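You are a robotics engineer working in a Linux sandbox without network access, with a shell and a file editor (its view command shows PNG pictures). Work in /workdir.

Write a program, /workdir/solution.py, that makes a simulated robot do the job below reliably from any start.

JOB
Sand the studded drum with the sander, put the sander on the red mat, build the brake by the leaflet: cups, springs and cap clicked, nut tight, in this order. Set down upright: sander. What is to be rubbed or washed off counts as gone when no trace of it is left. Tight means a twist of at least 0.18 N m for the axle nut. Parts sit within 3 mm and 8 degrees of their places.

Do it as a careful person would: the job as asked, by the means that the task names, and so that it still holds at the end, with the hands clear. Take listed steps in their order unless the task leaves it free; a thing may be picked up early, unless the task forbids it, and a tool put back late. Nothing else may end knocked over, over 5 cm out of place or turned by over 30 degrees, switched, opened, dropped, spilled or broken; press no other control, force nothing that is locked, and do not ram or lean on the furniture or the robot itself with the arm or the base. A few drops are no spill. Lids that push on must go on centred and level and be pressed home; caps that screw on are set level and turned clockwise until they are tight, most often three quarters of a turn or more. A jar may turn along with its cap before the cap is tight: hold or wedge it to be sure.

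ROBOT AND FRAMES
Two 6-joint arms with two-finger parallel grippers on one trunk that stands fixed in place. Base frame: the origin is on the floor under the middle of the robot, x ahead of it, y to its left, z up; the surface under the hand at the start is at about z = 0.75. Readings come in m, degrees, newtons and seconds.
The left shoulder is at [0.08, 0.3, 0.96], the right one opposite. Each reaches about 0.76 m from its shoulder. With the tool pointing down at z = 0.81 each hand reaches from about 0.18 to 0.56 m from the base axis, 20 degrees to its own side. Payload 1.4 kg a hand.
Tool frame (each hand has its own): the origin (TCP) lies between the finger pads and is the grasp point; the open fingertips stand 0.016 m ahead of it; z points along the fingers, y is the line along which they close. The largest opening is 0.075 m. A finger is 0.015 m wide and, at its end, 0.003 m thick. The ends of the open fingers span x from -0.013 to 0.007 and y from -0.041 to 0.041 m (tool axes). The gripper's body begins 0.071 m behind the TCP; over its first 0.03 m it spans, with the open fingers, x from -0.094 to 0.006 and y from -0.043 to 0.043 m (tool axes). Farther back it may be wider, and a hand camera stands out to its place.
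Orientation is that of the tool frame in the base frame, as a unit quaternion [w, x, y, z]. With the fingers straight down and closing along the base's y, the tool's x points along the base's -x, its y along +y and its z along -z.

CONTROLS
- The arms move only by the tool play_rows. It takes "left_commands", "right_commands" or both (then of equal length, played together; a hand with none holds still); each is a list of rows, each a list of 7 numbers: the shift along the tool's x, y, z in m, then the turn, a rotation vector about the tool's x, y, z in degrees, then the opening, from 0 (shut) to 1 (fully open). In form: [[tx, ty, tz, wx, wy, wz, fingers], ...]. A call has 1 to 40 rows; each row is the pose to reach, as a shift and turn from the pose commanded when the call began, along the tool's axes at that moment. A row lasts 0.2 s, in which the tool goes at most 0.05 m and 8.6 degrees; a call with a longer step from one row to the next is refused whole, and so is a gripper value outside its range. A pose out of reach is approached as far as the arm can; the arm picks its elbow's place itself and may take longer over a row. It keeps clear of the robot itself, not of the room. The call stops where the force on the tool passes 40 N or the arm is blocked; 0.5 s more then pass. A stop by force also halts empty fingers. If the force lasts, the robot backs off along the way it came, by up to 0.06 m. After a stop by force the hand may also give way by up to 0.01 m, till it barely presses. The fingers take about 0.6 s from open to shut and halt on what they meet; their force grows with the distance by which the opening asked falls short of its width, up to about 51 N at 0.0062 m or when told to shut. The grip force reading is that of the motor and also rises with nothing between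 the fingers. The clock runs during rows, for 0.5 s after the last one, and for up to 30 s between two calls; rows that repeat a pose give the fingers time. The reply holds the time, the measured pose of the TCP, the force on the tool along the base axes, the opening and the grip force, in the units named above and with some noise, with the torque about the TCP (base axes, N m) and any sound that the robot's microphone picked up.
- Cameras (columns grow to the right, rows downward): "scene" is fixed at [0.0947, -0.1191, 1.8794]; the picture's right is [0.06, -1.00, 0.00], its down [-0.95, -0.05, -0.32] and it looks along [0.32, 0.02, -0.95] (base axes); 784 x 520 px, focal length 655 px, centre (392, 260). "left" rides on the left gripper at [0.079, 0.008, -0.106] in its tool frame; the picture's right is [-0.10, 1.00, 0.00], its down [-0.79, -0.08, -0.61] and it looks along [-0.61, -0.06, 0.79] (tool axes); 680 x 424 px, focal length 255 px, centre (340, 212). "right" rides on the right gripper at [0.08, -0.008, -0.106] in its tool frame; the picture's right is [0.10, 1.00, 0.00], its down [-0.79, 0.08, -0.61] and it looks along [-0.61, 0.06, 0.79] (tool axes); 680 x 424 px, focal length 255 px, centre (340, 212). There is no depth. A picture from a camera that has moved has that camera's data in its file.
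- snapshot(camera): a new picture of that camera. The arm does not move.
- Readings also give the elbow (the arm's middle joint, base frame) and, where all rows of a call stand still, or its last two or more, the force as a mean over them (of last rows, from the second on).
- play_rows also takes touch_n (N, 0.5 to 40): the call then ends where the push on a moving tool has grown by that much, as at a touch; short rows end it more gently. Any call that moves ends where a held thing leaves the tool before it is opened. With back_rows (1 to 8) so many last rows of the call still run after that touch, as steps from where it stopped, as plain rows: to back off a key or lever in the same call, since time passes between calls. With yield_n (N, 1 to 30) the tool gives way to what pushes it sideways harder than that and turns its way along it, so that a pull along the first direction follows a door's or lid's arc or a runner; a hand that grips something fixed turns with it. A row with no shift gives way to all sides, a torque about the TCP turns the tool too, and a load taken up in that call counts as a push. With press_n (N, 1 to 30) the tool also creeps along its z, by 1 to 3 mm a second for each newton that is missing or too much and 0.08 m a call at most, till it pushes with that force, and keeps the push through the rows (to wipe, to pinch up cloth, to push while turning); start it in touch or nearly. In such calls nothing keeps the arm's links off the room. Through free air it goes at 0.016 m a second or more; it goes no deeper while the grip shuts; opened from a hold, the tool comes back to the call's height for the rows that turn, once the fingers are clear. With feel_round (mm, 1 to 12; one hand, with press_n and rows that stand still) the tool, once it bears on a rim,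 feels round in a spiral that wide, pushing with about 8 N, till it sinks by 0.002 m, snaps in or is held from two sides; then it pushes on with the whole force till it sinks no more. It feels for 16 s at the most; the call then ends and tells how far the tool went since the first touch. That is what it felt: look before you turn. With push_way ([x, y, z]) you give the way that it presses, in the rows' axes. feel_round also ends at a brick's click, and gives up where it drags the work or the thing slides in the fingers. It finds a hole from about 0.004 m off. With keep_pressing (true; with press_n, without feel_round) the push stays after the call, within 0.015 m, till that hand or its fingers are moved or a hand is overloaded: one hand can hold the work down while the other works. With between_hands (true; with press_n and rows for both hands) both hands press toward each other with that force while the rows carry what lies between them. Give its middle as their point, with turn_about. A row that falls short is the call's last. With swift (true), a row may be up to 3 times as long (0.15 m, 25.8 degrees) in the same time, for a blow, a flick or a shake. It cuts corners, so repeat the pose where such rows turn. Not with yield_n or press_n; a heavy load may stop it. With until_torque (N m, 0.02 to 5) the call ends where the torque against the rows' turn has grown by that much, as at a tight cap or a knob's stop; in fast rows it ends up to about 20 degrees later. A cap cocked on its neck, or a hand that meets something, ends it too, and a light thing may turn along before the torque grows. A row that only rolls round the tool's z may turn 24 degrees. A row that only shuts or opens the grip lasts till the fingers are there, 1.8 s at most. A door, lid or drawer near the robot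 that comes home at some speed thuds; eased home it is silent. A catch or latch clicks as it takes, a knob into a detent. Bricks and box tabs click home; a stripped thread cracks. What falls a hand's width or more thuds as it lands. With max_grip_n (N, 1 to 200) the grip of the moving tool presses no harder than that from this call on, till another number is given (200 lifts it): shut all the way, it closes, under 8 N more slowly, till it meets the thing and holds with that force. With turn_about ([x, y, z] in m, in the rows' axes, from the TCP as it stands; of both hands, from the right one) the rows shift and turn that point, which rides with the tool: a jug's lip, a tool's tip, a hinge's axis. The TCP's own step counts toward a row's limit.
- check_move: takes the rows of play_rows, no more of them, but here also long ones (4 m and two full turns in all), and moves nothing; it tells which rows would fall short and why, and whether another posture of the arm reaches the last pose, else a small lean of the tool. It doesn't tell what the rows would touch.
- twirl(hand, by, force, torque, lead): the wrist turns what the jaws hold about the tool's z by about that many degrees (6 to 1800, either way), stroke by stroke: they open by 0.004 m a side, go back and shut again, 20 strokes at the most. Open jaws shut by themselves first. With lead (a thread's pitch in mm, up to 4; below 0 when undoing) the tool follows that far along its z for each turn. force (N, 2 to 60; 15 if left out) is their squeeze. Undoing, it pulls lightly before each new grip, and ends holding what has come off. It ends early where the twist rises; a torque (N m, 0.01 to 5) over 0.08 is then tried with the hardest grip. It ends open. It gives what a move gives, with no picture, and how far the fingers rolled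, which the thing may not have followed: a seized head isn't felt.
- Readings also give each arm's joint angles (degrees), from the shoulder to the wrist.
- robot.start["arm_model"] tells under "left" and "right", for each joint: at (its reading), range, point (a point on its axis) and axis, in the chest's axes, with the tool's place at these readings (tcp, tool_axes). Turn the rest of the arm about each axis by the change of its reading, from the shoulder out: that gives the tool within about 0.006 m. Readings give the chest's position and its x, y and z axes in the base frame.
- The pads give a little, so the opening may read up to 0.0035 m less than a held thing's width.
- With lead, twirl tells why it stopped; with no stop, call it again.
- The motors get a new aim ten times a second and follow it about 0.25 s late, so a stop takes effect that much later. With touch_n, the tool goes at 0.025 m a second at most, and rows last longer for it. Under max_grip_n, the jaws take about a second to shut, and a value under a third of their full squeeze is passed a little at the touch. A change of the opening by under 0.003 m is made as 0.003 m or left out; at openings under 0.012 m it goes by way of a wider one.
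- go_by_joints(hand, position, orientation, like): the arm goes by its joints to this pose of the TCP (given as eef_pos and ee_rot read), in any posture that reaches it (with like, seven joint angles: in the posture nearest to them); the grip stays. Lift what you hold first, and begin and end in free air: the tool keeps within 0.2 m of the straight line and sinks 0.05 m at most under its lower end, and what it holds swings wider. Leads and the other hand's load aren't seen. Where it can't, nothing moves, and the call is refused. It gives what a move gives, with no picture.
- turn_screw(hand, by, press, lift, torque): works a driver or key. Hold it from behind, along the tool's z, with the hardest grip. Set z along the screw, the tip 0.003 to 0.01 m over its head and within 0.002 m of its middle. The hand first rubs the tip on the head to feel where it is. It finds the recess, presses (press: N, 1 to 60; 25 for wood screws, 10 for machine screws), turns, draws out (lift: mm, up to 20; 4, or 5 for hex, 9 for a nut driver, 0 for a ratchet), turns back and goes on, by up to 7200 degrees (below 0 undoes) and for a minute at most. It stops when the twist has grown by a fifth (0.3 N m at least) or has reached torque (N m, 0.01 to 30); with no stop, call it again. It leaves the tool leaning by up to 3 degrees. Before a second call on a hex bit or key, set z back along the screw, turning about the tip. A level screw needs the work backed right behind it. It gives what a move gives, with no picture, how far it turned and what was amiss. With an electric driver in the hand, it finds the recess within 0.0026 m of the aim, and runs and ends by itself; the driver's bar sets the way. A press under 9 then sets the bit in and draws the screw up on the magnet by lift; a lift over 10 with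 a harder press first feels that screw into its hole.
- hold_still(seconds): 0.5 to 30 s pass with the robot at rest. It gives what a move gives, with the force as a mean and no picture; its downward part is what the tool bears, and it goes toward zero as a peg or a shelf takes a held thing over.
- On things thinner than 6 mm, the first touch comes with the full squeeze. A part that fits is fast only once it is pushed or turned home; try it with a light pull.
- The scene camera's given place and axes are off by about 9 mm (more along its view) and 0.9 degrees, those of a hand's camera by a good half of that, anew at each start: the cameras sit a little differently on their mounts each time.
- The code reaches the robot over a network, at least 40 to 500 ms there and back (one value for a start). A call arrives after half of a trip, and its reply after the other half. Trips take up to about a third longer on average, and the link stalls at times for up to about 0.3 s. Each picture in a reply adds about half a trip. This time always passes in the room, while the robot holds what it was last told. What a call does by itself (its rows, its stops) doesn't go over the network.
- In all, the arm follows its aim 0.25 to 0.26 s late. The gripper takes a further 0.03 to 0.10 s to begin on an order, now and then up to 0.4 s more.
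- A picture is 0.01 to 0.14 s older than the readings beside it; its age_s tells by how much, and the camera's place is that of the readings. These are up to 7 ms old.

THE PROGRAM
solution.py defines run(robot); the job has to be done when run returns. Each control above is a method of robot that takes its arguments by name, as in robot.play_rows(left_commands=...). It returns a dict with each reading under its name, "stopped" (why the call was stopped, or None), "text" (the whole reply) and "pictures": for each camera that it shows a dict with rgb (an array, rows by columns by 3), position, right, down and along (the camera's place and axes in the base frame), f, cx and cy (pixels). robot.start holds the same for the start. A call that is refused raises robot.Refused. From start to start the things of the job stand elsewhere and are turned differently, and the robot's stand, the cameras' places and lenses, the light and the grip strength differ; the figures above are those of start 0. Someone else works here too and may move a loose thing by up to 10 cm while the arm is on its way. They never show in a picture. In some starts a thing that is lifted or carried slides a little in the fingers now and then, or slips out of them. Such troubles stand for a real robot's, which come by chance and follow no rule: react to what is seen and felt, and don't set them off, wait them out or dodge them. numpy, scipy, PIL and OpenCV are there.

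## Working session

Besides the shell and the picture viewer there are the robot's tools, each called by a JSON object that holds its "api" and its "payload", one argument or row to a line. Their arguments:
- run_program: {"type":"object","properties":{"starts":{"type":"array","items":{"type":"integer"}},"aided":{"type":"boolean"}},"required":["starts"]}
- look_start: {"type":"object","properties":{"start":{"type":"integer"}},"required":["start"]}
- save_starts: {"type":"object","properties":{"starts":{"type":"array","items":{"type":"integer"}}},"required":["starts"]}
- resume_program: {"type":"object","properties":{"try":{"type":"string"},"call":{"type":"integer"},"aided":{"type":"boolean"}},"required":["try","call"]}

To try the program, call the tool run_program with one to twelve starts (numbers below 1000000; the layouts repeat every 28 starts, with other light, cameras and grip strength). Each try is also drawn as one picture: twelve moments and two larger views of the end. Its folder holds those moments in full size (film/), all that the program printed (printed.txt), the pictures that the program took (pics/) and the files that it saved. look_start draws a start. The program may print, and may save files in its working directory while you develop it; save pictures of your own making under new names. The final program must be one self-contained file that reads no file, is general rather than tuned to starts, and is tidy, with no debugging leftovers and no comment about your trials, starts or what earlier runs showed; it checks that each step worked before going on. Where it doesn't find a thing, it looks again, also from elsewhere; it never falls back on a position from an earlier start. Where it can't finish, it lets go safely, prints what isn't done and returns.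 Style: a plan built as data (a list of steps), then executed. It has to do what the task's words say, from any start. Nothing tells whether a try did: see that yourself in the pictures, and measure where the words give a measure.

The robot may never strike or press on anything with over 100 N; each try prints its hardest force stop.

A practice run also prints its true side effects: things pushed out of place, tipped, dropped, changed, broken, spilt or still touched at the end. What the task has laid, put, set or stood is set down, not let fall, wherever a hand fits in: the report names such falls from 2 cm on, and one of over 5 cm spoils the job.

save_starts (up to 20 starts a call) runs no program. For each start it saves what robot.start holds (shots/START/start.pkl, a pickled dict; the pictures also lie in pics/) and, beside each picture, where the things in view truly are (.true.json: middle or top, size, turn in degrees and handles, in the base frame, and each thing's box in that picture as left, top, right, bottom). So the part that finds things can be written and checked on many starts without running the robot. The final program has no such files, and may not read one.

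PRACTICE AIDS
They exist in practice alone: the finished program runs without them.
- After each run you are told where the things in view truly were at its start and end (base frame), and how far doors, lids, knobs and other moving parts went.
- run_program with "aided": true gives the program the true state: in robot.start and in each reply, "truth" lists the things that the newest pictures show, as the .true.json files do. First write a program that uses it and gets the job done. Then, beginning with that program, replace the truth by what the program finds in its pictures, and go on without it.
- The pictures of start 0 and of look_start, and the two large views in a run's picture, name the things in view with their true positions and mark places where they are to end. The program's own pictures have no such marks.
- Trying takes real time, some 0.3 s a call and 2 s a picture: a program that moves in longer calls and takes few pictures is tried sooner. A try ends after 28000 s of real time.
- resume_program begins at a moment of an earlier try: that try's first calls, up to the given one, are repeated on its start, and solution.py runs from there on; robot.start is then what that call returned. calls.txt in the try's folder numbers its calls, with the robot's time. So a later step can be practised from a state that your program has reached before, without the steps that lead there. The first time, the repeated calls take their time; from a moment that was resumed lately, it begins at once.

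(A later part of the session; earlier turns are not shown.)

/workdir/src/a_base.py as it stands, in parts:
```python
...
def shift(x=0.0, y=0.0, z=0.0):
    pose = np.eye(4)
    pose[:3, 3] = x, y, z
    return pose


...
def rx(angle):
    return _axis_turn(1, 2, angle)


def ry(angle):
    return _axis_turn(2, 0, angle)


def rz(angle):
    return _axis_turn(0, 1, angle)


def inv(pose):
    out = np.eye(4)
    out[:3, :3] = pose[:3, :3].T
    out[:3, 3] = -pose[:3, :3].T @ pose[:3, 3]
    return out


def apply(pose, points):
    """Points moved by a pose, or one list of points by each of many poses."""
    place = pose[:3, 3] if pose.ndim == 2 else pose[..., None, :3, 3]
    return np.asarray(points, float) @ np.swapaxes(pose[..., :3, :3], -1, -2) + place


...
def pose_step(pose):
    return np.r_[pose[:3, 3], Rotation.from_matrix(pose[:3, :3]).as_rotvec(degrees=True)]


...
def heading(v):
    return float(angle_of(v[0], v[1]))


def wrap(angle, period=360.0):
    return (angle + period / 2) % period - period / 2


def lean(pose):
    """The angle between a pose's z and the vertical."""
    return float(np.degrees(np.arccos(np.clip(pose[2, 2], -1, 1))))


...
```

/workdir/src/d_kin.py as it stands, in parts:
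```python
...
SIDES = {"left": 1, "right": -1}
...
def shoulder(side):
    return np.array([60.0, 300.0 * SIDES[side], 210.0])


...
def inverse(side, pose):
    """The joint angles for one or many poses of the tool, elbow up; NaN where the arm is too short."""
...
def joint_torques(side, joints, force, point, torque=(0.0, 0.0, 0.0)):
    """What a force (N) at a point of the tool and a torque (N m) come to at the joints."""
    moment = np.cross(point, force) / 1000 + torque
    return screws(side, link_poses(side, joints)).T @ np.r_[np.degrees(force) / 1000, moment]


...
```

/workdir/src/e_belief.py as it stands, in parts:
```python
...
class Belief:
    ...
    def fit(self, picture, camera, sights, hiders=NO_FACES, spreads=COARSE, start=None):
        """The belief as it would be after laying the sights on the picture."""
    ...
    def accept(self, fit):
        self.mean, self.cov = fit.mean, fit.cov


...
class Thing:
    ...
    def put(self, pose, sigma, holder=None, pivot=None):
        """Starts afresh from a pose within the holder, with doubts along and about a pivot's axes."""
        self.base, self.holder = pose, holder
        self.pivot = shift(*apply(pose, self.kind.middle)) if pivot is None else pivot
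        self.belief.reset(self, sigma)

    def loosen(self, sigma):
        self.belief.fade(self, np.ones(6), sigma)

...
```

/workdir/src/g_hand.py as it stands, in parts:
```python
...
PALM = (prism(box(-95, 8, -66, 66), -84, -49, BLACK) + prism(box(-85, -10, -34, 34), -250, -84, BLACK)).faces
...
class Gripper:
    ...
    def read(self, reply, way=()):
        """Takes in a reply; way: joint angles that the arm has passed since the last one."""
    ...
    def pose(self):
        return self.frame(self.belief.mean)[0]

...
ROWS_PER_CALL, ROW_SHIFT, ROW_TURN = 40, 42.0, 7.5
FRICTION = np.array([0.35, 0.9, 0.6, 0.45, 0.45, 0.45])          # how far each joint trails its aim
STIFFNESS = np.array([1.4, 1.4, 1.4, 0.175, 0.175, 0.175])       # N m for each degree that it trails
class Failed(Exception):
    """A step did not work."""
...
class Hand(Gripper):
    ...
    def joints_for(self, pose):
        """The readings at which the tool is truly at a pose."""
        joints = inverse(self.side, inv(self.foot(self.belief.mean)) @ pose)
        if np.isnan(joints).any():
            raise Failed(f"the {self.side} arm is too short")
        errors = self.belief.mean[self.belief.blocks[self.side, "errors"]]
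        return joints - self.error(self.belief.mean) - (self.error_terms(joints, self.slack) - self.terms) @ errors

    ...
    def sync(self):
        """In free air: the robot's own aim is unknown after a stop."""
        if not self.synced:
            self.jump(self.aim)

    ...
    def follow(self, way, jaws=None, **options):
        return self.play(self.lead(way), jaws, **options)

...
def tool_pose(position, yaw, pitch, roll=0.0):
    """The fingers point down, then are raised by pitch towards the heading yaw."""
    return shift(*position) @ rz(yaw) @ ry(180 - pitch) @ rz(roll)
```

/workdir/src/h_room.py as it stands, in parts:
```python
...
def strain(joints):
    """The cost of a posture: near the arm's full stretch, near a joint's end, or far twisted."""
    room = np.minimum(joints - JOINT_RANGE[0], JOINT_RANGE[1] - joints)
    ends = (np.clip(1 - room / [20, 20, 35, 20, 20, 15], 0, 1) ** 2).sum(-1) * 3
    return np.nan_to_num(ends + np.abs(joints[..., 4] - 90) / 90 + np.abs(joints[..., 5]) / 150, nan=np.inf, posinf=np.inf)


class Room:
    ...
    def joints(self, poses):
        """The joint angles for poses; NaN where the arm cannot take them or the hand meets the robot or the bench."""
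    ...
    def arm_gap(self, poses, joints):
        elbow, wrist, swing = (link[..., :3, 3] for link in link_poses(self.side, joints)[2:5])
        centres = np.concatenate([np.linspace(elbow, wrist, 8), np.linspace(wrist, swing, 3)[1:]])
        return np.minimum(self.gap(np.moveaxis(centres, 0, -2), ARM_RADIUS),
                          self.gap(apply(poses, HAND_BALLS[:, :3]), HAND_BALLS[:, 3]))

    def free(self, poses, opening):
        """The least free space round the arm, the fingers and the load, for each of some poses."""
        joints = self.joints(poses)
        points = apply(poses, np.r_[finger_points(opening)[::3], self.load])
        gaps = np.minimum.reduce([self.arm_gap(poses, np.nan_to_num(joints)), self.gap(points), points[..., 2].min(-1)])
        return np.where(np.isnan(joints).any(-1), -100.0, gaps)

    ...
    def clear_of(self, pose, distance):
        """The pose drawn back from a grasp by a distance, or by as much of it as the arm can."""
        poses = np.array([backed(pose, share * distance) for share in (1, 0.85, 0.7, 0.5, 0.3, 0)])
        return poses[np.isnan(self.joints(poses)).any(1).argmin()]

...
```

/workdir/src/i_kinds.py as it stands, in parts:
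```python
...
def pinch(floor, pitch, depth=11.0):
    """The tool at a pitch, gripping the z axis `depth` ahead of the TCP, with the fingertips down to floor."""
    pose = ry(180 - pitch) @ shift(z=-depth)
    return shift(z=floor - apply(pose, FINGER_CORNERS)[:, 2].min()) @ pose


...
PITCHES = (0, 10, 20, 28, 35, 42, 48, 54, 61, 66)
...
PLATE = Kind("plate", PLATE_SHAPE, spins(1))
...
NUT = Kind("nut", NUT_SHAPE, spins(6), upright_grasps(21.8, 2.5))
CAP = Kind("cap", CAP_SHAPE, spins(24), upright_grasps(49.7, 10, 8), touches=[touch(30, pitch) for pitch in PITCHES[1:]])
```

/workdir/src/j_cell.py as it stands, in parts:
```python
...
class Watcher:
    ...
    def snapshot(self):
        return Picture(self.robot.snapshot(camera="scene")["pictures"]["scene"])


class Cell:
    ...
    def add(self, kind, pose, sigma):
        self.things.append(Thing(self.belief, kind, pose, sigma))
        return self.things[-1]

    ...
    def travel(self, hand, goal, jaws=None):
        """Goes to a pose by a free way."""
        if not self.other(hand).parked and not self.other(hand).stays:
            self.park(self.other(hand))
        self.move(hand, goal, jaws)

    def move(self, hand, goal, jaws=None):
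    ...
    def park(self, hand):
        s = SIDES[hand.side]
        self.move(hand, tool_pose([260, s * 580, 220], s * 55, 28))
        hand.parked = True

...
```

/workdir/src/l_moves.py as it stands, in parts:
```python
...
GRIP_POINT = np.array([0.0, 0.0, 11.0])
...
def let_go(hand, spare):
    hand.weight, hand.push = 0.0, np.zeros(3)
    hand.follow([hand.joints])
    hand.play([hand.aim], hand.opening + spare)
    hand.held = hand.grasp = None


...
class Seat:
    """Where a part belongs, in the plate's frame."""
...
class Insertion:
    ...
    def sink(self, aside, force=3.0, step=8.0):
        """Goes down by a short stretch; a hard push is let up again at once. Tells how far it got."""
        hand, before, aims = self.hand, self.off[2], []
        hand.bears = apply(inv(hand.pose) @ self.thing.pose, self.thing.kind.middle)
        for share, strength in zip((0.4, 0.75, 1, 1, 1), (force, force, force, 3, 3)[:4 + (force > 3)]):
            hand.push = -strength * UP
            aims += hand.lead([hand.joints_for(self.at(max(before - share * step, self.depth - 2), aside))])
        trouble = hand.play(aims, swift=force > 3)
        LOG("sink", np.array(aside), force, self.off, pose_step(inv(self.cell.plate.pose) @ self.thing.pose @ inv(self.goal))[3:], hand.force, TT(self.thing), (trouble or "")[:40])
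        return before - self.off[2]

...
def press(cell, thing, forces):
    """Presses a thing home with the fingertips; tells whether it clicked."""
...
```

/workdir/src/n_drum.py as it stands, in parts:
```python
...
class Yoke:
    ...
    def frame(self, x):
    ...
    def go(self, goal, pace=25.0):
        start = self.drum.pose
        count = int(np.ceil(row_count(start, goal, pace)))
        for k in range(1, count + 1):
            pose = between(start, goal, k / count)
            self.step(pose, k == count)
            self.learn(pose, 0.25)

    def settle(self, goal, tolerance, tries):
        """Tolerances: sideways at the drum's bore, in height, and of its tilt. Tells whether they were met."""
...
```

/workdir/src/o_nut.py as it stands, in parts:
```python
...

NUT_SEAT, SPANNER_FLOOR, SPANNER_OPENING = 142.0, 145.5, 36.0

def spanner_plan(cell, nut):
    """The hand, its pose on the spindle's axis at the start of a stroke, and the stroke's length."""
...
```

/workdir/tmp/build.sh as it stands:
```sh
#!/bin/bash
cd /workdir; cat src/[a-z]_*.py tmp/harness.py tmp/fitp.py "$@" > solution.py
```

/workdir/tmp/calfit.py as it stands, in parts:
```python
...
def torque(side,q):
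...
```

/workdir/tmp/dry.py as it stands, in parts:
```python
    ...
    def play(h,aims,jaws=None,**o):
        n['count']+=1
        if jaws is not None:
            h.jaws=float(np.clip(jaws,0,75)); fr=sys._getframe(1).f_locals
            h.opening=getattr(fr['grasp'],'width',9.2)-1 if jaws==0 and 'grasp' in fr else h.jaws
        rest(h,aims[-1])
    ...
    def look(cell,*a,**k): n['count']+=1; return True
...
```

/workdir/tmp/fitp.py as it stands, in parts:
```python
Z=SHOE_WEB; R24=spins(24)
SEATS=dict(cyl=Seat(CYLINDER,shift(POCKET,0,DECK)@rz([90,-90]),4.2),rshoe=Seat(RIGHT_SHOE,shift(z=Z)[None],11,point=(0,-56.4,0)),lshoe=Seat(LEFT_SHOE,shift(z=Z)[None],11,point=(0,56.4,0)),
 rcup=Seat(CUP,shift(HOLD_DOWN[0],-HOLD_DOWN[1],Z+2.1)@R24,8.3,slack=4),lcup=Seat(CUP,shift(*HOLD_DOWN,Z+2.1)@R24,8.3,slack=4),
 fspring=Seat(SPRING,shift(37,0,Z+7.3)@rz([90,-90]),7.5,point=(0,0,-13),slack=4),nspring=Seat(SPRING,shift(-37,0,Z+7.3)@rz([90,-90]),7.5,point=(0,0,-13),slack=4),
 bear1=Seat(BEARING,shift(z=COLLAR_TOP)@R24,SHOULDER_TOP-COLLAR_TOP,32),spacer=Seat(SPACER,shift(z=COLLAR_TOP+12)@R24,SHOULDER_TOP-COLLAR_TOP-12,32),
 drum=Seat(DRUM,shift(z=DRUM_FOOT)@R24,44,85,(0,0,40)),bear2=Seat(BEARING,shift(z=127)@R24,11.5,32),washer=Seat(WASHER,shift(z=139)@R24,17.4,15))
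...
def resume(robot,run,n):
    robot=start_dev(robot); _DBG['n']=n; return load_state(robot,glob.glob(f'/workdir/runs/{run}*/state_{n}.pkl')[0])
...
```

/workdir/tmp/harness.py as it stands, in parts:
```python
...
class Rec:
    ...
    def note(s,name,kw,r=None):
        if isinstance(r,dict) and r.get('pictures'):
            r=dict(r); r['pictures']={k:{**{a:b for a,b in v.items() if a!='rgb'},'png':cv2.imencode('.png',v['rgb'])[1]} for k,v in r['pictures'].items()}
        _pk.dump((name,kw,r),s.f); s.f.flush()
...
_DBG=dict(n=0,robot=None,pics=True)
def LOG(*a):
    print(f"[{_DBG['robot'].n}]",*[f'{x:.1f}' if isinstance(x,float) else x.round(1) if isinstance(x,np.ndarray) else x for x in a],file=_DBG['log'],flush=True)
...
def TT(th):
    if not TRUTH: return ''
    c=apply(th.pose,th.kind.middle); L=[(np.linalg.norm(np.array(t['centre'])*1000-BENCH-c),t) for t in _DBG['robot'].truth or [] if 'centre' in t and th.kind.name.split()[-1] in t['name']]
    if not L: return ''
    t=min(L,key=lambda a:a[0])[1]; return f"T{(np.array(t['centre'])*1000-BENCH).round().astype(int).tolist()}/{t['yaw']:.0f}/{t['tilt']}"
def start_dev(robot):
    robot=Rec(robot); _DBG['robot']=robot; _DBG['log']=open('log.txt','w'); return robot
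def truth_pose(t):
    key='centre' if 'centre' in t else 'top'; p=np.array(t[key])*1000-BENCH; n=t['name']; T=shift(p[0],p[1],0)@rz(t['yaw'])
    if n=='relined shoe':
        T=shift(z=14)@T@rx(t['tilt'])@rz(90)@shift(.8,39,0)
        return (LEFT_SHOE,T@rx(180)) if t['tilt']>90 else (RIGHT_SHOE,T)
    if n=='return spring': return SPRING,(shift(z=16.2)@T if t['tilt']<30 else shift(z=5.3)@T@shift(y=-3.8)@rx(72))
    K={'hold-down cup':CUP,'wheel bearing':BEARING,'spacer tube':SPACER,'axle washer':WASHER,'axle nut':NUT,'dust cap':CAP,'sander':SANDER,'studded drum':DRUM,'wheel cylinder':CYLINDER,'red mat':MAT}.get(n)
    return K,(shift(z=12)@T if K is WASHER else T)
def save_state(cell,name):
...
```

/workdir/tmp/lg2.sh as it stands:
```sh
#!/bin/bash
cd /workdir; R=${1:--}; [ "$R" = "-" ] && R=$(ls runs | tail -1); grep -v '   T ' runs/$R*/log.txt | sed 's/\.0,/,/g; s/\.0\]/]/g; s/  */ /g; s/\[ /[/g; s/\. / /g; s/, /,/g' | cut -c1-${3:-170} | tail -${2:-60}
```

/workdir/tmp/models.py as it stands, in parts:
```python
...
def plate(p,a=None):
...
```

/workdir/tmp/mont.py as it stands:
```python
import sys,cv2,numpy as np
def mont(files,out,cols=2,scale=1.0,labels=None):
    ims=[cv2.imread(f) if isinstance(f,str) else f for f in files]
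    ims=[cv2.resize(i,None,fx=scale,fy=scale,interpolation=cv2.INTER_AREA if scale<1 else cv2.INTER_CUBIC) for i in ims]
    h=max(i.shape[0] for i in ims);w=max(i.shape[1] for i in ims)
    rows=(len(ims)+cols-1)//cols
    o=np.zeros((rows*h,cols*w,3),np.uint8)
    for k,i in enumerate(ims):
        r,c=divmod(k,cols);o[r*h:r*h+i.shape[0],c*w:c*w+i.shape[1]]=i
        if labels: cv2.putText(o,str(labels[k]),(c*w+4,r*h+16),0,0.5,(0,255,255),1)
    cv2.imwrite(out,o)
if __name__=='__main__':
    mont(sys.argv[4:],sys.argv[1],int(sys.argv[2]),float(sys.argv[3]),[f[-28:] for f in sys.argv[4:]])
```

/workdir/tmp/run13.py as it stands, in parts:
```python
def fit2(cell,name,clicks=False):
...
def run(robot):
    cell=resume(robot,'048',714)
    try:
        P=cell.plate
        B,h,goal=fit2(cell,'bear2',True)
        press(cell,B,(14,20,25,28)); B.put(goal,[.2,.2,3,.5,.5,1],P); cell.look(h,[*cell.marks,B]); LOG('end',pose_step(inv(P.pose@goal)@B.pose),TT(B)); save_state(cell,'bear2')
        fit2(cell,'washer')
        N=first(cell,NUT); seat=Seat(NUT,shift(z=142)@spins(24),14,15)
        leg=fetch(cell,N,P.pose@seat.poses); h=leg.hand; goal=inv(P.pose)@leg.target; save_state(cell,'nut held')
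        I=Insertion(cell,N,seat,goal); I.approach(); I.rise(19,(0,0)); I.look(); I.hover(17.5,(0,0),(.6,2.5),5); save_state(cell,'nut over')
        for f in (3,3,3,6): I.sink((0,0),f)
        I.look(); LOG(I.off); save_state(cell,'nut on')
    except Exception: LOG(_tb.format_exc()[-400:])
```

```bash
cd /workdir; tail -2 runs/053_start24/calls.txt; cat > tmp/run14.py <<'EOF'
def run(robot):
    cell=resume(robot,'053',818); R=cell.robot; _DBG['n']=991
    try:
        P=cell.plate; N=next(t for t in cell.things if t.kind is NUT)
        for h in cell.hands: h.read(R.start); h.aim=h.joints.copy(); h.synced=False; h.sync()
        cell.hands[1].parked=True; cell.hands[0].parked=False; cell.hands[0].jaws=36
        def tr(): return [(t['centre'],t['yaw'],t['tilt'],t.get('foot_top_z')) for t in R.truth if 'nut' in t['name']]
        h,start,stroke=spanner_plan(cell,N)
        at=lambda a:P.pose@rz(-a)@start
        ang=lambda:wrap(heading(at(0)[:3,1])-heading(h.pose[:3,1]))
        N.put(shift(z=143)@rz(-156),[.2,.2,2,.5,.5,5],P); cell.look(h,[*cell.marks,N]); LOG(pose_step(inv(P.pose)@N.pose),tr())
        flats=wrap(heading(at(0)[:3,1])-heading(N.pose[:3,1])); save_state(cell,'near')
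        for k in range(12):
            a0=(flats+5)%60-5
            h.follow([h.joints_for(at(a)) for a in np.linspace(ang(),a0,int(abs(ang()-a0)/7.5)+2)[1:]])
            h.settle(at(a0),GRIP_POINT,(2,3),2); h.play([h.aim],0); o=h.opening
            t=h.follow([h.joints_for(at(a)) for a in np.linspace(a0,stroke,int((stroke-a0)/6)+2)[1:]],until_torque=.2)
            flats=ang(); tq=h.torque; o2=h.opening
            h.snapshot(); LOG(k,o,o2,a0,flats,tq*10,h.force,(t or '')[:180],tr())
            if t: save_state(cell,'stop'); break
            h.play([h.aim],SPANNER_OPENING)
        for tq in (.1,.2,.3,.4,.5,.6,.7,.8,1,1.2,1.5):
            q=h.joints_for(at(ang())); tau=joint_torques(h.side,q,np.zeros(3),np.zeros(3),(0,0,-tq)); d=h.joints_for(at(ang()+1))-q
            t=h.play([q+tau/STIFFNESS+np.clip(d*3,-1,1)*FRICTION]*4); tq2=h.torque
            h.snapshot(); LOG(tq,h.opening,ang(),tq2*10,h.force,(t or '')[:80],tr())
    except Exception: LOG(_tb.format_exc()[-400:])
EOF
tmp/build.sh tmp/run14.py; python tmp/dry.py 24 | cut -c1-200 | tail -4
```

```text
990 1250.0 s play_rows
991 1252.4 s play_rows
[57] 0.8 36.0 80.8 [-0.2  0.2  0. ] [-0.3  0.   0.1]  []
[58] 1 36.0 86.0 [-0.2  0.2  0. ] [-0.3  0.   0.1]  []
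[59] 1.2 36.0 92.0 [-0.2  0.2  0. ] [-0.3  0.   0.1]  []
[60] 1.5 36.0 99.1 [-0.2  0.2  0. ] [-0.3  0.   0.1]  []
```

{"api": "resume_program", "payload": {
  "try": "runs/053_start24",
  "call": 991,
  "aided": true
}}

```text
start 24: the program ran to its end; ended at 1329 s after 61 calls; force stops 0; side effects: br nut is still touched; picture: runs/054_start24/film.png
truly, at the start (base frame, m): sander middle [0.343, -0.138, 0.768], turned -103.0 degrees; studded drum middle [0.55, -0.166, 0.798], turned 51.0 degrees; red mat top [0.36, -0.27, 0.755], turned -90.0 degrees; wheel cylinder middle [0.366, 0.378, 0.763], turned 72.0 degrees; relined shoe middle [0.484, 0.415, 0.764], turned 77.0 degrees; wheel bearing middle [0.345, 0.108, 0.756], turned -36.0 degrees; relined shoe middle [0.422, 0.275, 0.764], turned -97.0 degrees; wheel bearing middle [0.406, 0.184, 0.756], turned 49.0 degrees; spacer tube middle [0.425, 0.061, 0.772], turned -174.0 degrees; axle washer middle [0.365, 0.035, 0.763], turned -90.0 degrees; hold-down cup middle [0.533, 0.488, 0.756], turned -8.0 degrees; hold-down cup middle [0.375, 0.44, 0.756], turned -128.0 degrees; return spring middle [0.653, 0.217, 0.754], turned -140.0 degrees; return spring middle [0.625, 0.376, 0.754], turned -17.0 degrees; axle nut middle [0.384, -0.025, 0.756], turned -144.0 degrees; dust cap middle [0.639, 0.47, 0.765], turned 4.0 degrees
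truly, at the end (base frame, m): sander middle [0.343, -0.138, 0.768], turned -103.0 degrees; studded drum middle [0.545, 0.07, 0.841], turned 50.0 degrees; red mat top [0.36, -0.27, 0.755], turned -90.0 degrees; wheel bearing middle [0.545, 0.07, 0.883], turned 30.0 degrees; axle washer middle [0.546, 0.07, 0.89], turned -98.0 degrees; axle nut middle [0.545, 0.07, 0.898], turned -170.0 degrees; cork-lined disc middle [0.455, -0.59, 0.819], turned 0.0 degrees; cork-lined disc middle [0.455, -0.56, 0.819], turned 0.0 degrees; cork-lined disc middle [0.455, -0.62, 0.819], turned 0.0 degrees; cork-lined disc middle [0.455, -0.53, 0.819], turned 0.0 degrees; steel disc middle [0.455, -0.65, 0.818], turned 90.0 degrees; cork-lined disc middle [0.455, -0.5, 0.819], turned 0.0 degrees; steel disc middle [0.455, -0.68, 0.818], turned 90.0 degrees; steel disc middle [0.455, -0.71, 0.818], turned 90.0 degrees; steel disc middle [0.455, -0.74, 0.818], turned -90.0 degrees; brake leaflet middle [0.834, 0.068, 0.883], turned -96.0 degrees
```

```bash
cd /workdir; tmp/lg2.sh - 70 260
```

```text
[2] spanner -0.0 left 145.0 5.0 60
[3] look l drum:0.47/326 nut:0.61/124 f0.83 s3.1 
[3] [0 -0 143.5 -0 0.1 -156.9] [([0.545,0.07,0.899],-156,0,[0.893,0.905])]
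[3] saved near 994
[8] 0 20.9 20.9 41.9 59.6 [-2.2 -1.7 0.7] [-6.5 2.2 -0.7] [([0.545,0.07,0.899],-174,0,[0.893,0.905])]
[14] 1 20.9 20.9 -0.4 59.9 [-0.9 -0.8 0.1] [-4.8 1.9 -2 ] [([0.545,0.07,0.899],125,0,[0.893,0.905])]
[19] 2 20.9 20.9 -0.1 59.6 [-0.8 0.9 0.4] [-2.4 0.7 -0.9] [([0.545,0.07,0.899],66,0,[0.893,0.905])]
[24] 3 20.9 20.9 -0.4 59.6 [0.3 1.9 0.2] [-3.4 0.5 -1 ] [([0.545,0.07,0.899],6,0,[0.893,0.905])]
[29] 4 20.9 20.9 -0.4 59.5 [0.8 0.8 0.8] [-6.1 1.6 -0.5] [([0.545,0.07,0.898],-55,0,[0.892,0.904])]
[34] 5 20.9 20.9 -0.5 59.7 [0.4 1 0.4] [-2 -0.3 -1 ] [([0.545,0.07,0.898],-115,0,[0.892,0.904])]
[39] 6 20.9 20.9 -0.3 37.3 [1.7 -0.5 -0.6] [2.1 -1.2 3.2] stopped in row 9 (left hand): the torque grew by the amount asked; the commanded pose is now the measured one [([0.545,0.07,0.898],-152,0,[0.892,0.904])]
[39] saved stop 1030
[41] 0.1 20.9 37.6 [0.5 -0.1 0.3] [2.3 -1 2.1] [([0.545,0.07,0.898],-152,0,[0.892,0.904])]
[43] 0.2 20.9 37.7 [0.4 0.7 0.5] [3.2 -1.3 0.9] [([0.545,0.07,0.898],-152,0,[0.892,0.904])]
[45] 0.3 20.9 37.9 [-0.4 1.1 1 ] [1.7 -1.2 0.6] [([0.545,0.07,0.898],-153,0,[0.892,0.904])]
[47] 0.4 20.9 38.4 [-0.8 1.6 1.5] [-0.1 -0.6 -0.2] [([0.545,0.07,0.898],-153,0,[0.892,0.904])]
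[49] 0.5 20.9 39.3 [-1 1.9 1.4] [0.7 -0.1 0.1] [([0.545,0.07,0.898],-154,0,[0.892,0.904])]
[51] 0.6 20.9 40.6 [-0.6 0.8 1.9] [-0.5 0.8 -1.1] [([0.545,0.07,0.898],-155,0,[0.892,0.904])]
[53] 0.7 20.9 42.7 [-0.3 2.1 1.5] [-0.3 0.1 1.4] [([0.545,0.07,0.898],-157,0,[0.892,0.904])]
[55] 0.8 20.9 44.9 [-0.4 2.6 1.5] [1.6 -0.3 -0.5] [([0.545,0.07,0.898],-159,0,[0.892,0.904])]
[57] 1 20.9 47.8 [-0.6 1.5 2.2] [-0.8 1.8 -0.7] [([0.545,0.07,0.898],-162,0,[0.892,0.904])]
[59] 1.2 20.9 51.6 [-1.9 2.3 1.8] [-0.9 2.4 -0.9] [([0.545,0.07,0.898],-166,0,[0.892,0.904])]
[61] 1.5 20.9 56.4 [-2.2 2.8 1.8] [-1.2 2.9 -0.2] [([0.545,0.07,0.898],-170,0,[0.892,0.904])]
```

```bash
cd /workdir; cat > tmp/run14.py <<'EOF'
def run(robot):
    cell=resume(robot,'054',1030); R=cell.robot
    try:
        P=cell.plate; N=next(t for t in cell.things if t.kind is NUT)
        def tr(): return [(t['yaw']) for t in R.truth if 'nut' in t['name'] or 'drum' in t['name']]
        h,start,stroke=spanner_plan(cell,N)
        at=lambda a:P.pose@rz(-a)@start
        ang=lambda:wrap(heading(at(0)[:3,1])-heading(h.pose[:3,1]))
        h.sync(); a0=ang()-60; h.play([h.aim],SPANNER_OPENING)
        h.follow([h.joints_for(at(a)) for a in np.linspace(ang(),a0,10)[1:]]); h.settle(at(a0),GRIP_POINT,(2,3),2); h.play([h.aim],0)
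        for a in np.arange(a0+6,100,6):
            t=h.follow([h.joints_for(at(a))]*4); tq2=h.torque
            h.snapshot(); LOG(a,h.opening,ang(),h.aim-h.joints,tq2*10,h.force,(t or '')[:80],tr())
            if t or h.reply.get('heard'): break
    except Exception: LOG(_tb.format_exc()[-400:])
EOF
tmp/build.sh tmp/run14.py; python tmp/dry.py 24 | cut -c1-200 | tail -2
```

```text
[0] spanner -0.0 left 145.0 5.0 60
[4] -16.7 0.0 -16.7 [-0.3 -1.   0.3 -0.2 -0.4 -0.4] [ 1.7 -0.5 -0.6] [ 2.1 -1.2  3.2]  []
```

{"api": "resume_program", "payload": {
  "try": "runs/054_start24",
  "call": 1030,
  "aided": true
}}

```text
start 24: the program ran to its end; ended at 1349 s after 44 calls; force stops 0; side effects: br nut is still touched; picture: runs/055_start24/film.png
truly, at the start (base frame, m): sander middle [0.343, -0.138, 0.768], turned -103.0 degrees; studded drum middle [0.55, -0.166, 0.798], turned 51.0 degrees; red mat top [0.36, -0.27, 0.755], turned -90.0 degrees; wheel cylinder middle [0.366, 0.378, 0.763], turned 72.0 degrees; relined shoe middle [0.484, 0.415, 0.764], turned 77.0 degrees; wheel bearing middle [0.345, 0.108, 0.756], turned -36.0 degrees; relined shoe middle [0.422, 0.275, 0.764], turned -97.0 degrees; wheel bearing middle [0.406, 0.184, 0.756], turned 49.0 degrees; spacer tube middle [0.425, 0.061, 0.772], turned -174.0 degrees; axle washer middle [0.365, 0.035, 0.763], turned -90.0 degrees; hold-down cup middle [0.533, 0.488, 0.756], turned -8.0 degrees; hold-down cup middle [0.375, 0.44, 0.756], turned -128.0 degrees; return spring middle [0.653, 0.217, 0.754], turned -140.0 degrees; return spring middle [0.625, 0.376, 0.754], turned -17.0 degrees; axle nut middle [0.384, -0.025, 0.756], turned -144.0 degrees; dust cap middle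 [0.639, 0.47, 0.765], turned 4.0 degrees
truly, at the end (base frame, m): sander middle [0.343, -0.138, 0.768], turned -103.0 degrees; studded drum middle [0.545, 0.07, 0.841], turned 44.0 degrees; red mat top [0.36, -0.27, 0.755], turned -90.0 degrees; wheel bearing middle [0.545, 0.07, 0.883], turned 24.0 degrees; axle washer middle [0.546, 0.07, 0.89], turned -110.0 degrees; axle nut middle [0.545, 0.07, 0.898], turned 96.0 degrees; dust cap middle [0.639, 0.47, 0.765], turned 4.0 degrees; cork-lined disc middle [0.455, -0.59, 0.819], turned 0.0 degrees; cork-lined disc middle [0.455, -0.56, 0.819], turned 0.0 degrees; cork-lined disc middle [0.455, -0.62, 0.819], turned 0.0 degrees; cork-lined disc middle [0.455, -0.53, 0.819], turned 0.0 degrees; steel disc middle [0.455, -0.65, 0.818], turned 90.0 degrees; cork-lined disc middle [0.455, -0.5, 0.819], turned 0.0 degrees; steel disc middle [0.455, -0.68, 0.818], turned 90.0 degrees; steel disc middle [0.455, -0.71, 0.818], turned 90.0 degrees; steel disc middle [0.455, -0.74, 0.818], turned -90.0 degrees
```

```bash
cd /workdir; tmp/lg2.sh - 70 260
```

```text
[0] spanner -0.0 left 145.0 5.0 60
[6] -16.4 20.7 -17.1 [-0.1 -1 0.9 -0.7 -1 -1.1] [0.3 -0.5 1.7] [3.3 -1.9 0.8] [50,-158]
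[8] -10.4 20.7 -11.2 [-0.3 -0.7 0.1 -0.1 -1 -1.2] [1.3 0.3 1.5] [2.8 -2.2 2 ] [50,-163]
[10] -4.4 20.7 -5.5 [-0.4 -0.8 0.3 -0.2 -1.1 -1.5] [0.4 -0.5 1.7] [0.9 -1.3 1.7] [50,-169]
[12] 1.6 20.7 0.5 [-0.3 -0.8 0.5 -0.4 -1 -1.5] [0 0.2 2 ] [2.7 -2 2.2] [50,-175]
[14] 7.6 20.7 6.6 [-0.3 -0.8 0.4 -0.2 -0.8 -1.4] [0.2 -0.3 2 ] [2.4 -2.5 1.5] [50,179]
[16] 13.6 20.7 11.7 [-0.4 -0.9 0.6 -0.5 -1.3 -2.2] [-0.9 -0.3 2.1] [1.9 -2.1 0.3] [50,174]
[18] 19.6 20.7 17.8 [-0.4 -0.8 0.4 -0.2 -1.2 -2.2] [-0.9 0.2 2.4] [3.4 -1 1 ] [50,168]
[20] 25.6 20.7 23.5 [-0.4 -1.2 1.2 -1 -1.4 -2.4] [-0.6 0.4 2.9] [1.8 -2.8 1.6] [50,162]
[22] 31.6 20.7 29.2 [-0.4 -0.7 0.3 -0.1 -1.4 -2.8] [-1.1 1.5 3.3] [2.7 -2.4 1.4] [49,157]
[24] 37.6 20.9 35.4 [-0.3 1.1 -1.1 1.2 -1.2 -2.7] [-1.1 0.9 3.2] [-2.6 0.4 -0.2] [49,151]
[26] 43.6 20.9 41.1 [-0.4 0.9 -0.6 0.7 -1.4 -2.9] [-0.3 1.3 3.5] [-2.6 0.7 1 ] [49,145]
[28] 49.6 20.9 47.1 [-0.4 0.7 -0.3 0.4 -1.3 -3 ] [-0.8 1.3 4 ] [-3.6 0.8 0.3] [49,139]
[30] 55.6 20.9 52.9 [-0.4 0.8 -0.4 0.5 -1.4 -3.1] [-0.8 2 3.7] [-1.4 0.1 0.2] [48,134]
[32] 61.6 20.9 59.0 [-0.3 0.8 -0.4 0.6 -1.2 -3.2] [-0.3 2.3 3.9] [-2.8 -0.7 0 ] [48,128]
[34] 67.6 20.9 64.7 [-0.4 1 -0.7 1 -1.2 -3.7] [-0.4 3.1 4.2] [-2.9 -0.3 -0.5] [48,122]
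[36] 73.6 20.9 70.7 [-0.3 0.8 -0.4 0.8 -1 -3.7] [0.3 3.1 4.4] [-3.3 -0.7 0.9] [47,117]
[38] 79.6 20.9 76.5 [-0.3 0.9 -0.8 1.3 -0.7 -4 ] [0.6 3.1 4.8] [-2.8 -1.3 -0.7] [46,111]
[40] 85.6 20.9 82.6 [-0.2 1.1 -1.2 1.7 -0.5 -4 ] [0.7 3.2 5.2] [-3.9 -0.7 0.4] [46,105]
[42] 91.6 21.4 88.6 [-0.3 1.8 -2.5 2.6 -0.5 -4 ] [0.7 1.2 6.4] [-3 -1.7 0 ] [45,101]
[44] 97.6 21.6 94.3 [-0.2 2 -3.2 2.9 -0.4 -4.4] [1.8 2.9 5.7] [-2.7 -1.4 -0.2] [44,96]
```

```bash
cd /workdir; tmp/e <<'EOF'
cut('src/o_nut.py','NUT_SEAT, SPANNER',None,'''NUT_START, NUT_SEAT, SPANNER_FLOOR, SPANNER_OPENING, STROKE = 151.0, 142.0, 145.5, 36.0, 60.0
SNUG, TIGHT = 0.09, 0.27   # N m, beyond what it takes to run the nut down


def spanner_plan(cell, nut):
    """The hand that turns the nut, and its pose on the plate at the start of a stroke."""
    yaws, plans = np.arange(0, 360, 5), []
    for hand, pitch in itertools.product(cell.hands, PITCHES):
        room, poses = cell.room(hand, [nut]), rz(yaws) @ pinch(SPANNER_FLOOR, pitch)
        tools = cell.plate.pose @ poses
        costs = np.maximum(strain(room.joints(tools)), strain(room.joints(shift(z=10) @ tools)))
        reached = costs < np.inf
        costs[reached] += np.where(room.arm_gap(tools[reached], room.joints(tools[reached])) > 8, 0, np.inf)
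        worst = np.max([np.roll(costs, k) for k in range(-1, int(STROKE / 5) + 2)], 0)
        plans.append((worst.min(), hand, poses[worst.argmin()]))
    cost, hand, start = min(plans, key=lambda plan: plan[0])
    if cost == np.inf:
        raise Failed("no hand can turn the nut")
    LOG("spanner", cost, hand.side, lean(start), heading(start[:3, 2]))
    return hand, start


def tighten(cell, nut):
    hand, start = spanner_plan(cell, nut)

    def at(angle):
        return cell.plate.pose @ rz(-angle) @ start

    def angle_at(pose):
        return wrap(heading(at(0)[:3, 1]) - heading(pose[:3, 1]))

    def swing(last, pace, **options):
        angles = np.linspace(angle_at(hand.pose), last, int(abs(last - angle_at(hand.pose)) / pace) + 2)
        return hand.follow([hand.joints_for(at(angle)) for angle in [*angles[1:], last]], **options)

    def twist():
        return hand.torque[2] - (np.median(running) if len(running) > 4 else 0.1)

    running, snug = [], False
    cell.travel(hand, cell.room(hand).clear_of(at(0), 25), SPANNER_OPENING)
    for stroke in range(50):
        if stroke % 6 == 0:
            nut.loosen([0, 0, 1.5, 0, 0, 4])
            cell.look(hand, [*cell.marks, nut])
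        if stroke == 0:
            hand.go(at(0), 8)
        first = (angle_at(nut.pose) + 5) % STROKE - 5
        swing(first, ROW_TURN)
        hand.settle(at(first), GRIP_POINT, (2.5, 3), 2)
        hand.play([hand.aim], 0)
        if not -4 < hand.opening - NUT.grasps[0].width < 4:
            raise Failed("the nut is not in the hand")
        before = angle_at(hand.pose)
        while angle_at(hand.pose) < STROKE - 6:
            last = angle_at(hand.pose)
            stopped = swing(min(last + 14, STROKE) if snug else STROKE, 6, until_torque=0.5)
            LOG("turn", stroke, hand.opening, angle_at(hand.pose), hand.torque[2] * 10, twist() * 10, (stopped or "")[:60], (inv(cell.plate.pose) @ nut.pose)[2, 3])
            snug = snug or bool(stopped) or twist() > SNUG
            tight = twist() > TIGHT or hand.opening > NUT.grasps[0].width + 4 or angle_at(hand.pose) < last + 1
            if tight:
                break
            hand.sync()
        running += [hand.torque[2]] * (not snug)
        nut.base = nut.base @ rz(before - angle_at(hand.pose))
        let_go(hand, SPANNER_OPENING - hand.opening)
        if tight:
            break
    hand.go(cell.room(hand).clear_of(hand.pose, 30), 12)
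    hand.sync()
    nut.loosen([0, 0, 1.5, 0, 0, 4])
    cell.look(hand, [*cell.marks, nut])
    if not tight or (inv(cell.plate.pose) @ nut.pose)[2, 3] > NUT_SEAT + 2.5:
        raise Failed("the nut is not tight")
''')
sub('src/l_moves.py','''        for share, strength in zip((0.4, 0.75, 1, 1, 1), (force, force, force, 3, 3)[:4 + (force > 3)]):''','''        strengths = (force, force, force, 3, 3) if force > 3 else (3,) * 4 if hand.push.any() else (0, 0, 1.5, 3, 3)
        for share, strength in zip((0.4, 0.75, 1, 1, 1), strengths):''')
cut('tmp/run13.py',"    cell=resume(robot,'048',714)","    except Exc","""    cell=resume(robot,'054',994)
    try:
        P=cell.plate; N=next(t for t in cell.things if t.kind is NUT)
        tighten(cell,N); LOG(pose_step(inv(P.pose)@N.pose),TT(N)); save_state(cell,'tight')
        SEATS['cap']=Seat(CAP,shift(z=131.5)@R24,8,35)
        th,h,goal=fit2(cell,'cap',True)
        press(cell,th,(14,20,25,30,35)); cell.look(h,[*cell.marks,th]); LOG('end',pose_step(inv(P.pose@goal)@th.pose),TT(th))
""")
EOF
tmp/build.sh tmp/run13.py; python tmp/dry.py 24 | cut -c1-200 | tail -8 | grep -v sink
```

```text
[5] Traceback (most recent call last):
  File "/workdir/solution.py", line 2211, in run
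    tighten(cell,N); LOG(pose_step(inv(P.pose)@N.pose),TT(N)); save_state(cell,'tight')
    ~~~~~~~^^^^^^^^
  File "/workdir/solution.py", line 2061, in tighten
    raise Failed("the nut is not in the hand")
sol.Failed: the nut is not in the hand
```

{"api": "resume_program", "payload": {
  "try": "runs/054_start24",
  "call": 994,
  "aided": true
}}

```text
start 24: the program ran to its end; ended at 1395 s after 98 calls; force stops 0; side effects: none; picture: runs/056_start24/film.png
truly, at the start (base frame, m): sander middle [0.343, -0.138, 0.768], turned -103.0 degrees; studded drum middle [0.55, -0.166, 0.798], turned 51.0 degrees; red mat top [0.36, -0.27, 0.755], turned -90.0 degrees; wheel cylinder middle [0.366, 0.378, 0.763], turned 72.0 degrees; relined shoe middle [0.484, 0.415, 0.764], turned 77.0 degrees; wheel bearing middle [0.345, 0.108, 0.756], turned -36.0 degrees; relined shoe middle [0.422, 0.275, 0.764], turned -97.0 degrees; wheel bearing middle [0.406, 0.184, 0.756], turned 49.0 degrees; spacer tube middle [0.425, 0.061, 0.772], turned -174.0 degrees; axle washer middle [0.365, 0.035, 0.763], turned -90.0 degrees; hold-down cup middle [0.533, 0.488, 0.756], turned -8.0 degrees; hold-down cup middle [0.375, 0.44, 0.756], turned -128.0 degrees; return spring middle [0.653, 0.217, 0.754], turned -140.0 degrees; return spring middle [0.625, 0.376, 0.754], turned -17.0 degrees; axle nut middle [0.384, -0.025, 0.756], turned -144.0 degrees; dust cap middle [0.639, 0.47, 0.765], turned 4.0 degrees
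truly, at the end (base frame, m): sander middle [0.343, -0.138, 0.768], turned -103.0 degrees; studded drum middle [0.545, 0.07, 0.841], turned 50.0 degrees; red mat top [0.36, -0.27, 0.755], turned -90.0 degrees; dust cap middle [0.545, 0.07, 0.898], turned -45.0 degrees; cork-lined disc middle [0.455, -0.59, 0.819], turned 0.0 degrees; cork-lined disc middle [0.455, -0.56, 0.819], turned 0.0 degrees; cork-lined disc middle [0.455, -0.62, 0.819], turned 0.0 degrees; cork-lined disc middle [0.455, -0.53, 0.819], turned 0.0 degrees; steel disc middle [0.455, -0.65, 0.818], turned 90.0 degrees; cork-lined disc middle [0.455, -0.5, 0.819], turned 0.0 degrees; steel disc middle [0.455, -0.68, 0.818], turned 90.0 degrees; steel disc middle [0.455, -0.71, 0.818], turned 90.0 degrees; steel disc middle [0.455, -0.74, 0.818], turned -90.0 degrees; brake leaflet middle [0.834, 0.068, 0.883], turned -96.0 degrees
```

```bash
cd /workdir; tmp/lg2.sh - 70 200
```

```text
[0] spanner 0.5 left 145.0 5.0
[2] look l drum:0.53/328 nut:0.62/123 f0.82 s1.6 
[6] turn 0 20.9 59.9 0.6 -0.4 143.7
[11] turn 1 20.9 59.7 0.4 -0.6 143.7
[16] turn 2 20.7 59.9 0.2 -0.8 143.7
[21] turn 3 20.9 59.7 0.2 -0.8 143.7
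[26] turn 4 20.9 59.6 0.4 -0.6 143.7
[31] turn 5 20.7 59.9 0.5 0.1 143.7
[34] look l drum:0.57/300 nut:0.67/78 f0.83 s2.2 
[37] turn 6 20.9 58.7 2.1 1.7 141.9
[42] turn 7 20.7 11.0 2.3 1.9 141.9
[43] turn 7 20.9 23.1 4.7 4.3 141.9
[47] look l drum:0.60/321 nut:0.53/101 f0.80 s2.2 
[47] [0.1 0.1 141.9 -0.4 0.3 164.2] T[545,70,148]/163/0
[47] saved tight 1041
[47] route cap 0.5 22 l7@[639 470 0]:-0.1 l7@[544 70 131]:0.6
[49] look l cap:0.62/167 f0.82 s1.4 
[51] look l cap:0.56/155 f0.82 s2.9 
[55] took cap left off [-1.7 -1.4 0.4 0.3 0 -0.1] opening 48.8 [-0.3 -0.2 1.3]
[57] look l cap:0.54/130 f0.83 s1.1 
[57] route cap 1.2 9 l0@[636 472 30]:0.0 l0@[544 70 131]:1.2
[57] grasp [-8.7 -0.1 22.5 0.4 126.3 0.7] 126.6 [-2.9 -1.2 -2.2]
[57] saved cap held 1051
[59] look l drum:0.60/275 cap:0.55/133 f0.83 s2.5 
[63] look l drum:0.47/241 cap:0.56/134 f0.83 s1.7 
[68] sink [0 0.] 3.0 [0.3 -0 2.6] [-0.1 -0.5 0.1] [-2 0.8 4.2] T[545,70,149]/-45/1 
[69] sink [0.2 -0 ] 3.0 [0.5 -0.1 2.8] [-0.2 -0.5 -0 ] [-4.5 2 4.8] T[545,70,149]/-45/1 
[70] sink [0.3 -0.1] 6.0 [0.1 0 1.5] [-0.1 -0 0.1] [-4 1.1 5.5] T[545,70,149]/-45/1 
[71] look l drum:0.52/138 cap:0.53/132 f0.83 s3.0 
[72] bear 10 [0.4 -0.1 3.2] [0.4 -0.3 1.5]
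[73] bear 15 [-6.6 2.7 7.7] [0.3 -0.5 0.5]
[74] HEARD snap
[74] bear 20 [-7.1 2.2 8.3] [1 0.2 -0.5]
[79] look l drum:0.51/71 cap:0.58/165 f0.83 s1.8 
[79] end [-0.6 -0.1 2.2 -0.1 0.2 0 ] T[545,70,148]/-45/0
[79] saved cap 1073
[79] press 0.8 left 152.0 0.0
[81] look l drum:0.58/140 cap:0.65/172 f0.67 s2.1 
[83] look l drum:0.56/142 cap:0.60/165 f0.67 s1.5 
[89] on [-1.9 0.1 29.8]
[90] bear 14 [4.4 -1.5 6.3] [-0.4 -0.1 -0.6]
[91] bear 20 [0.3 -1 4 ] [0.3 0 -1 ]
[92] bear 25 [-1.4 0 3.3] [0.1 -0 -1.1]
[93] bear 30 [-2 0.4 1.8] [0.4 0.6 -0.6]
[94] bear 35 stopped in row 7 (left hand): the arm was blocked (hand on s [0.5 -0.5 1.1] [2.8 -1.1 -0.3]
[98] look l drum:0.60/142 cap:0.63/174 f0.67 s1.8 
[98] end [-0.6 -0.3 2.3 -0 0.1 0.1] T[545,70,148]/-45/0
```

```bash
cd /workdir; tmp/e <<'EOF'
sub('src/o_nut.py','''for angle in [*angles[1:], last]], **options)''','''for angle in [*angles[1:], *[last] * rest]], **options)''')
sub('src/o_nut.py','def swing(last, pace, **options):','def swing(last, pace, rest=0, **options):')
sub('src/o_nut.py','''stopped = swing(min(last + 14, STROKE) if snug else STROKE, 6, until_torque=0.5)''','''stopped = swing(min(last + 11, STROKE) if snug else STROKE, 6, 4 if snug else 1, until_torque=0.6)''')
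sub('src/o_nut.py','''            tight = twist() > TIGHT or hand.opening > NUT.grasps[0].width + 4 or angle_at(hand.pose) < last + 1
''','''            firm += twist() > TIGHT or angle_at(hand.pose) < last + 1
            tight = firm >= 2 or twist() > 1.7 * TIGHT
''')
sub('src/o_nut.py','running, snug = [], False','running, snug, firm = [], False, 0')
sub('src/o_nut.py','0.09, 0.27 ','0.09, 0.25 ')
EOF
sed -i 's/^SEATS=dict(/SEATS=dict(cap=Seat(CAP,shift(z=133)@R24,6,35),/' tmp/fitp.py
ls shots/0 shots/0/pics; tmp/e <<'EOF'
from tools import *
ims=[cv2.imread(glob.glob(f'shots/{s}/pics/*scene.png')[0]) for s in (1,5,8,22)]
mont([i[60:480] for i in ims],'tmp/m1.png',2)
EOF
```

```text
shots/0:
pics
start.pkl

shots/0/pics:
000_left.json
000_left.png
000_left.true.json
000_right.json
000_right.png
000_right.true.json
000_scene.json
000_scene.png
000_scene.true.json
```

View /workdir/tmp/m1.png

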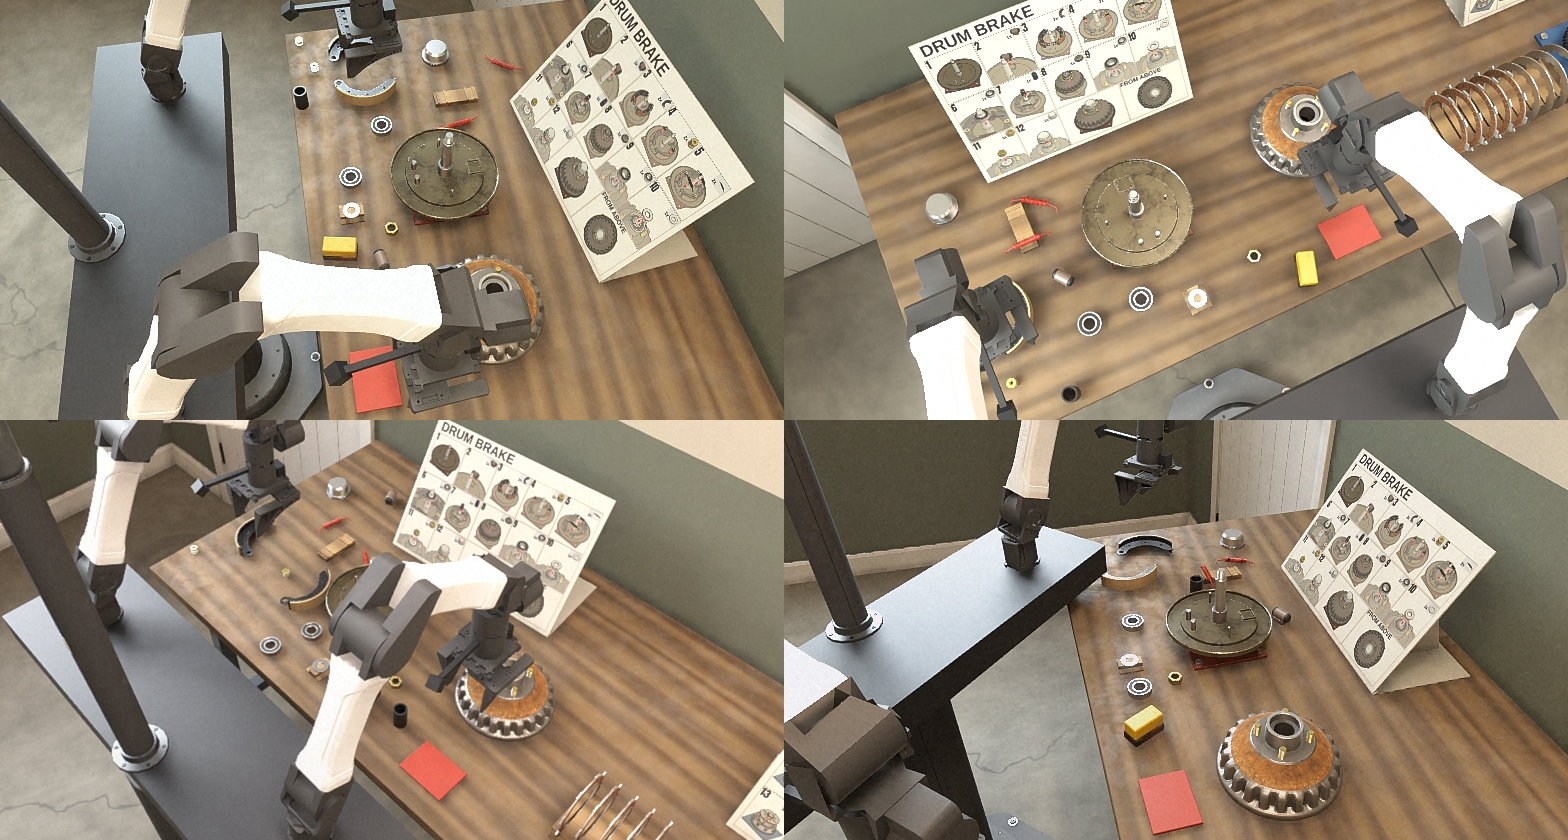

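```bash
cd /workdir; cat > tmp/run15.py <<'EOF'
OUTLOOKS=[((330,200,235),-15,20)]
SURVEY=[((310,400,225),20,-3),((350,400,240),15,22),((410,330,245),5,38),((400,130,245),-15,35),((340,120,240),-15,18),((310,130,225),-10,-3)]
def run(robot):
    robot=start_dev(robot)
    try:
        cell=Cell(robot); T={}
        def upd():
            for t in robot.truth: T.setdefault((t['name'],tuple(t.get('centre',t.get('top')))),t)
        def view(tag,cam,p=None):
            p=p or cam.snapshot(); upd()
            if cell.plate and cam is not cell.watcher: cell.look(cam,[cell.plate],0,p)
            robot.note('view',dict(tag=tag,side=cam.side,eye=cam.eye,hiders=np.concatenate([np.concatenate([h.body]+[apply(s.frame(cell.belief.mean)[0],s.shape.faces) for s in h.sights]) if h is cam else h.solid for h in cell.hands]).astype(np.float32)))
            return p
        upd(); view('start',cell.watcher)
        for h in cell.hands: h.go(shift(z=50)@h.pose@ry(-15)); h.sync()
        for h in cell.hands:
            s=SIDES[h.side]
            for (x,y,z),yaw,pitch in OUTLOOKS: cell.move(h,tool_pose([x,s*y,z],s*yaw,pitch)); view('outlook',h)
            cell.park(h)
        sp=view('parked',cell.watcher)
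        t=next(t for t in T.values() if t['name']=='axle washer'); W=truth_pose(t)[1]@rz(90); W[2,3]=0
        cell.plate=P=cell.add(PLATE,W@shift(180,35),[3,3,.7,.01,.01,.3])
        for h in cell.hands:
            az=heading(P.pose[:3,3]-shoulder(h.side)); n=0; s=SIDES[h.side]
            for yaw,pitch,side,dist in [(0,15,0,150),(30,25,20,130),(-30,25,-20,130),(0,35,0,110),(0,0,0,130)]:
                g=tool_pose([0,0,0],az+yaw,pitch)@rx(side); g[:3,3]=P.pose[:3,3]+[0,0,70]-g[:3,:3]@[25,0,dist]
                if cell.room(h).free(g[None],75)[0]<18: continue
                cell.travel(h,g); p=h.snapshot()
                if not n: cell.belief.accept(cell.belief.fit(p,h.camera,h.sights,apply(h.pose,PALM),(8,5,3,2,1.3,.9,.7)))
                n+=cell.look(h,[P],50 if n<3 else 0,p); robot.note('cal',dict(side=h.side,told=p.told,eye=h.eye))
            for (x,y,z),yaw,pitch in SURVEY[::-1]:
                try: cell.travel(h,tool_pose([x,s*y,z],s*yaw,pitch)); view('survey',h)
                except Failed as e: LOG(e,x,y,z)
            cell.park(h)
        p=cell.watcher.snapshot(); cell.look(cell.watcher,[P],24,p); view('scene',cell.watcher,p)
        robot.note('truth',dict(T=list(T.values()),plate=P.pose)); save_state(cell,'surveyed')
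    except Exception: LOG(_tb.format_exc()[-400:])
EOF
tmp/build.sh tmp/run15.py; tmp/e <<'EOF'
from tools import *
for (x,y,z),yaw,pitch in [((330,200,235),-15,20),((310,400,225),20,-3),((350,400,240),15,22),((410,330,245),5,38),((400,130,245),-15,35),((340,120,240),-15,18),((310,130,225),-10,-3)]:
    print(inverse('left',tool_pose([x,y,z],yaw,pitch)))
EOF
```

```text
[ 20.63  -5.45 108.5   57.03  91.92   5.29]
[-21.51  11.7   93.39  77.91  90.08  -1.5 ]
[-19.33  -3.17 105.63  55.6   88.38  -4.02]
[ -4.87  -7.43 113.54  35.89  90.08   0.1 ]
[ 28.68   1.8  103.37  40.6   97.8   11.28]
[33.25  6.49 94.96 61.4  95.55 17.41]
[30.69 18.17 85.16 79.47 88.94 20.66]
```

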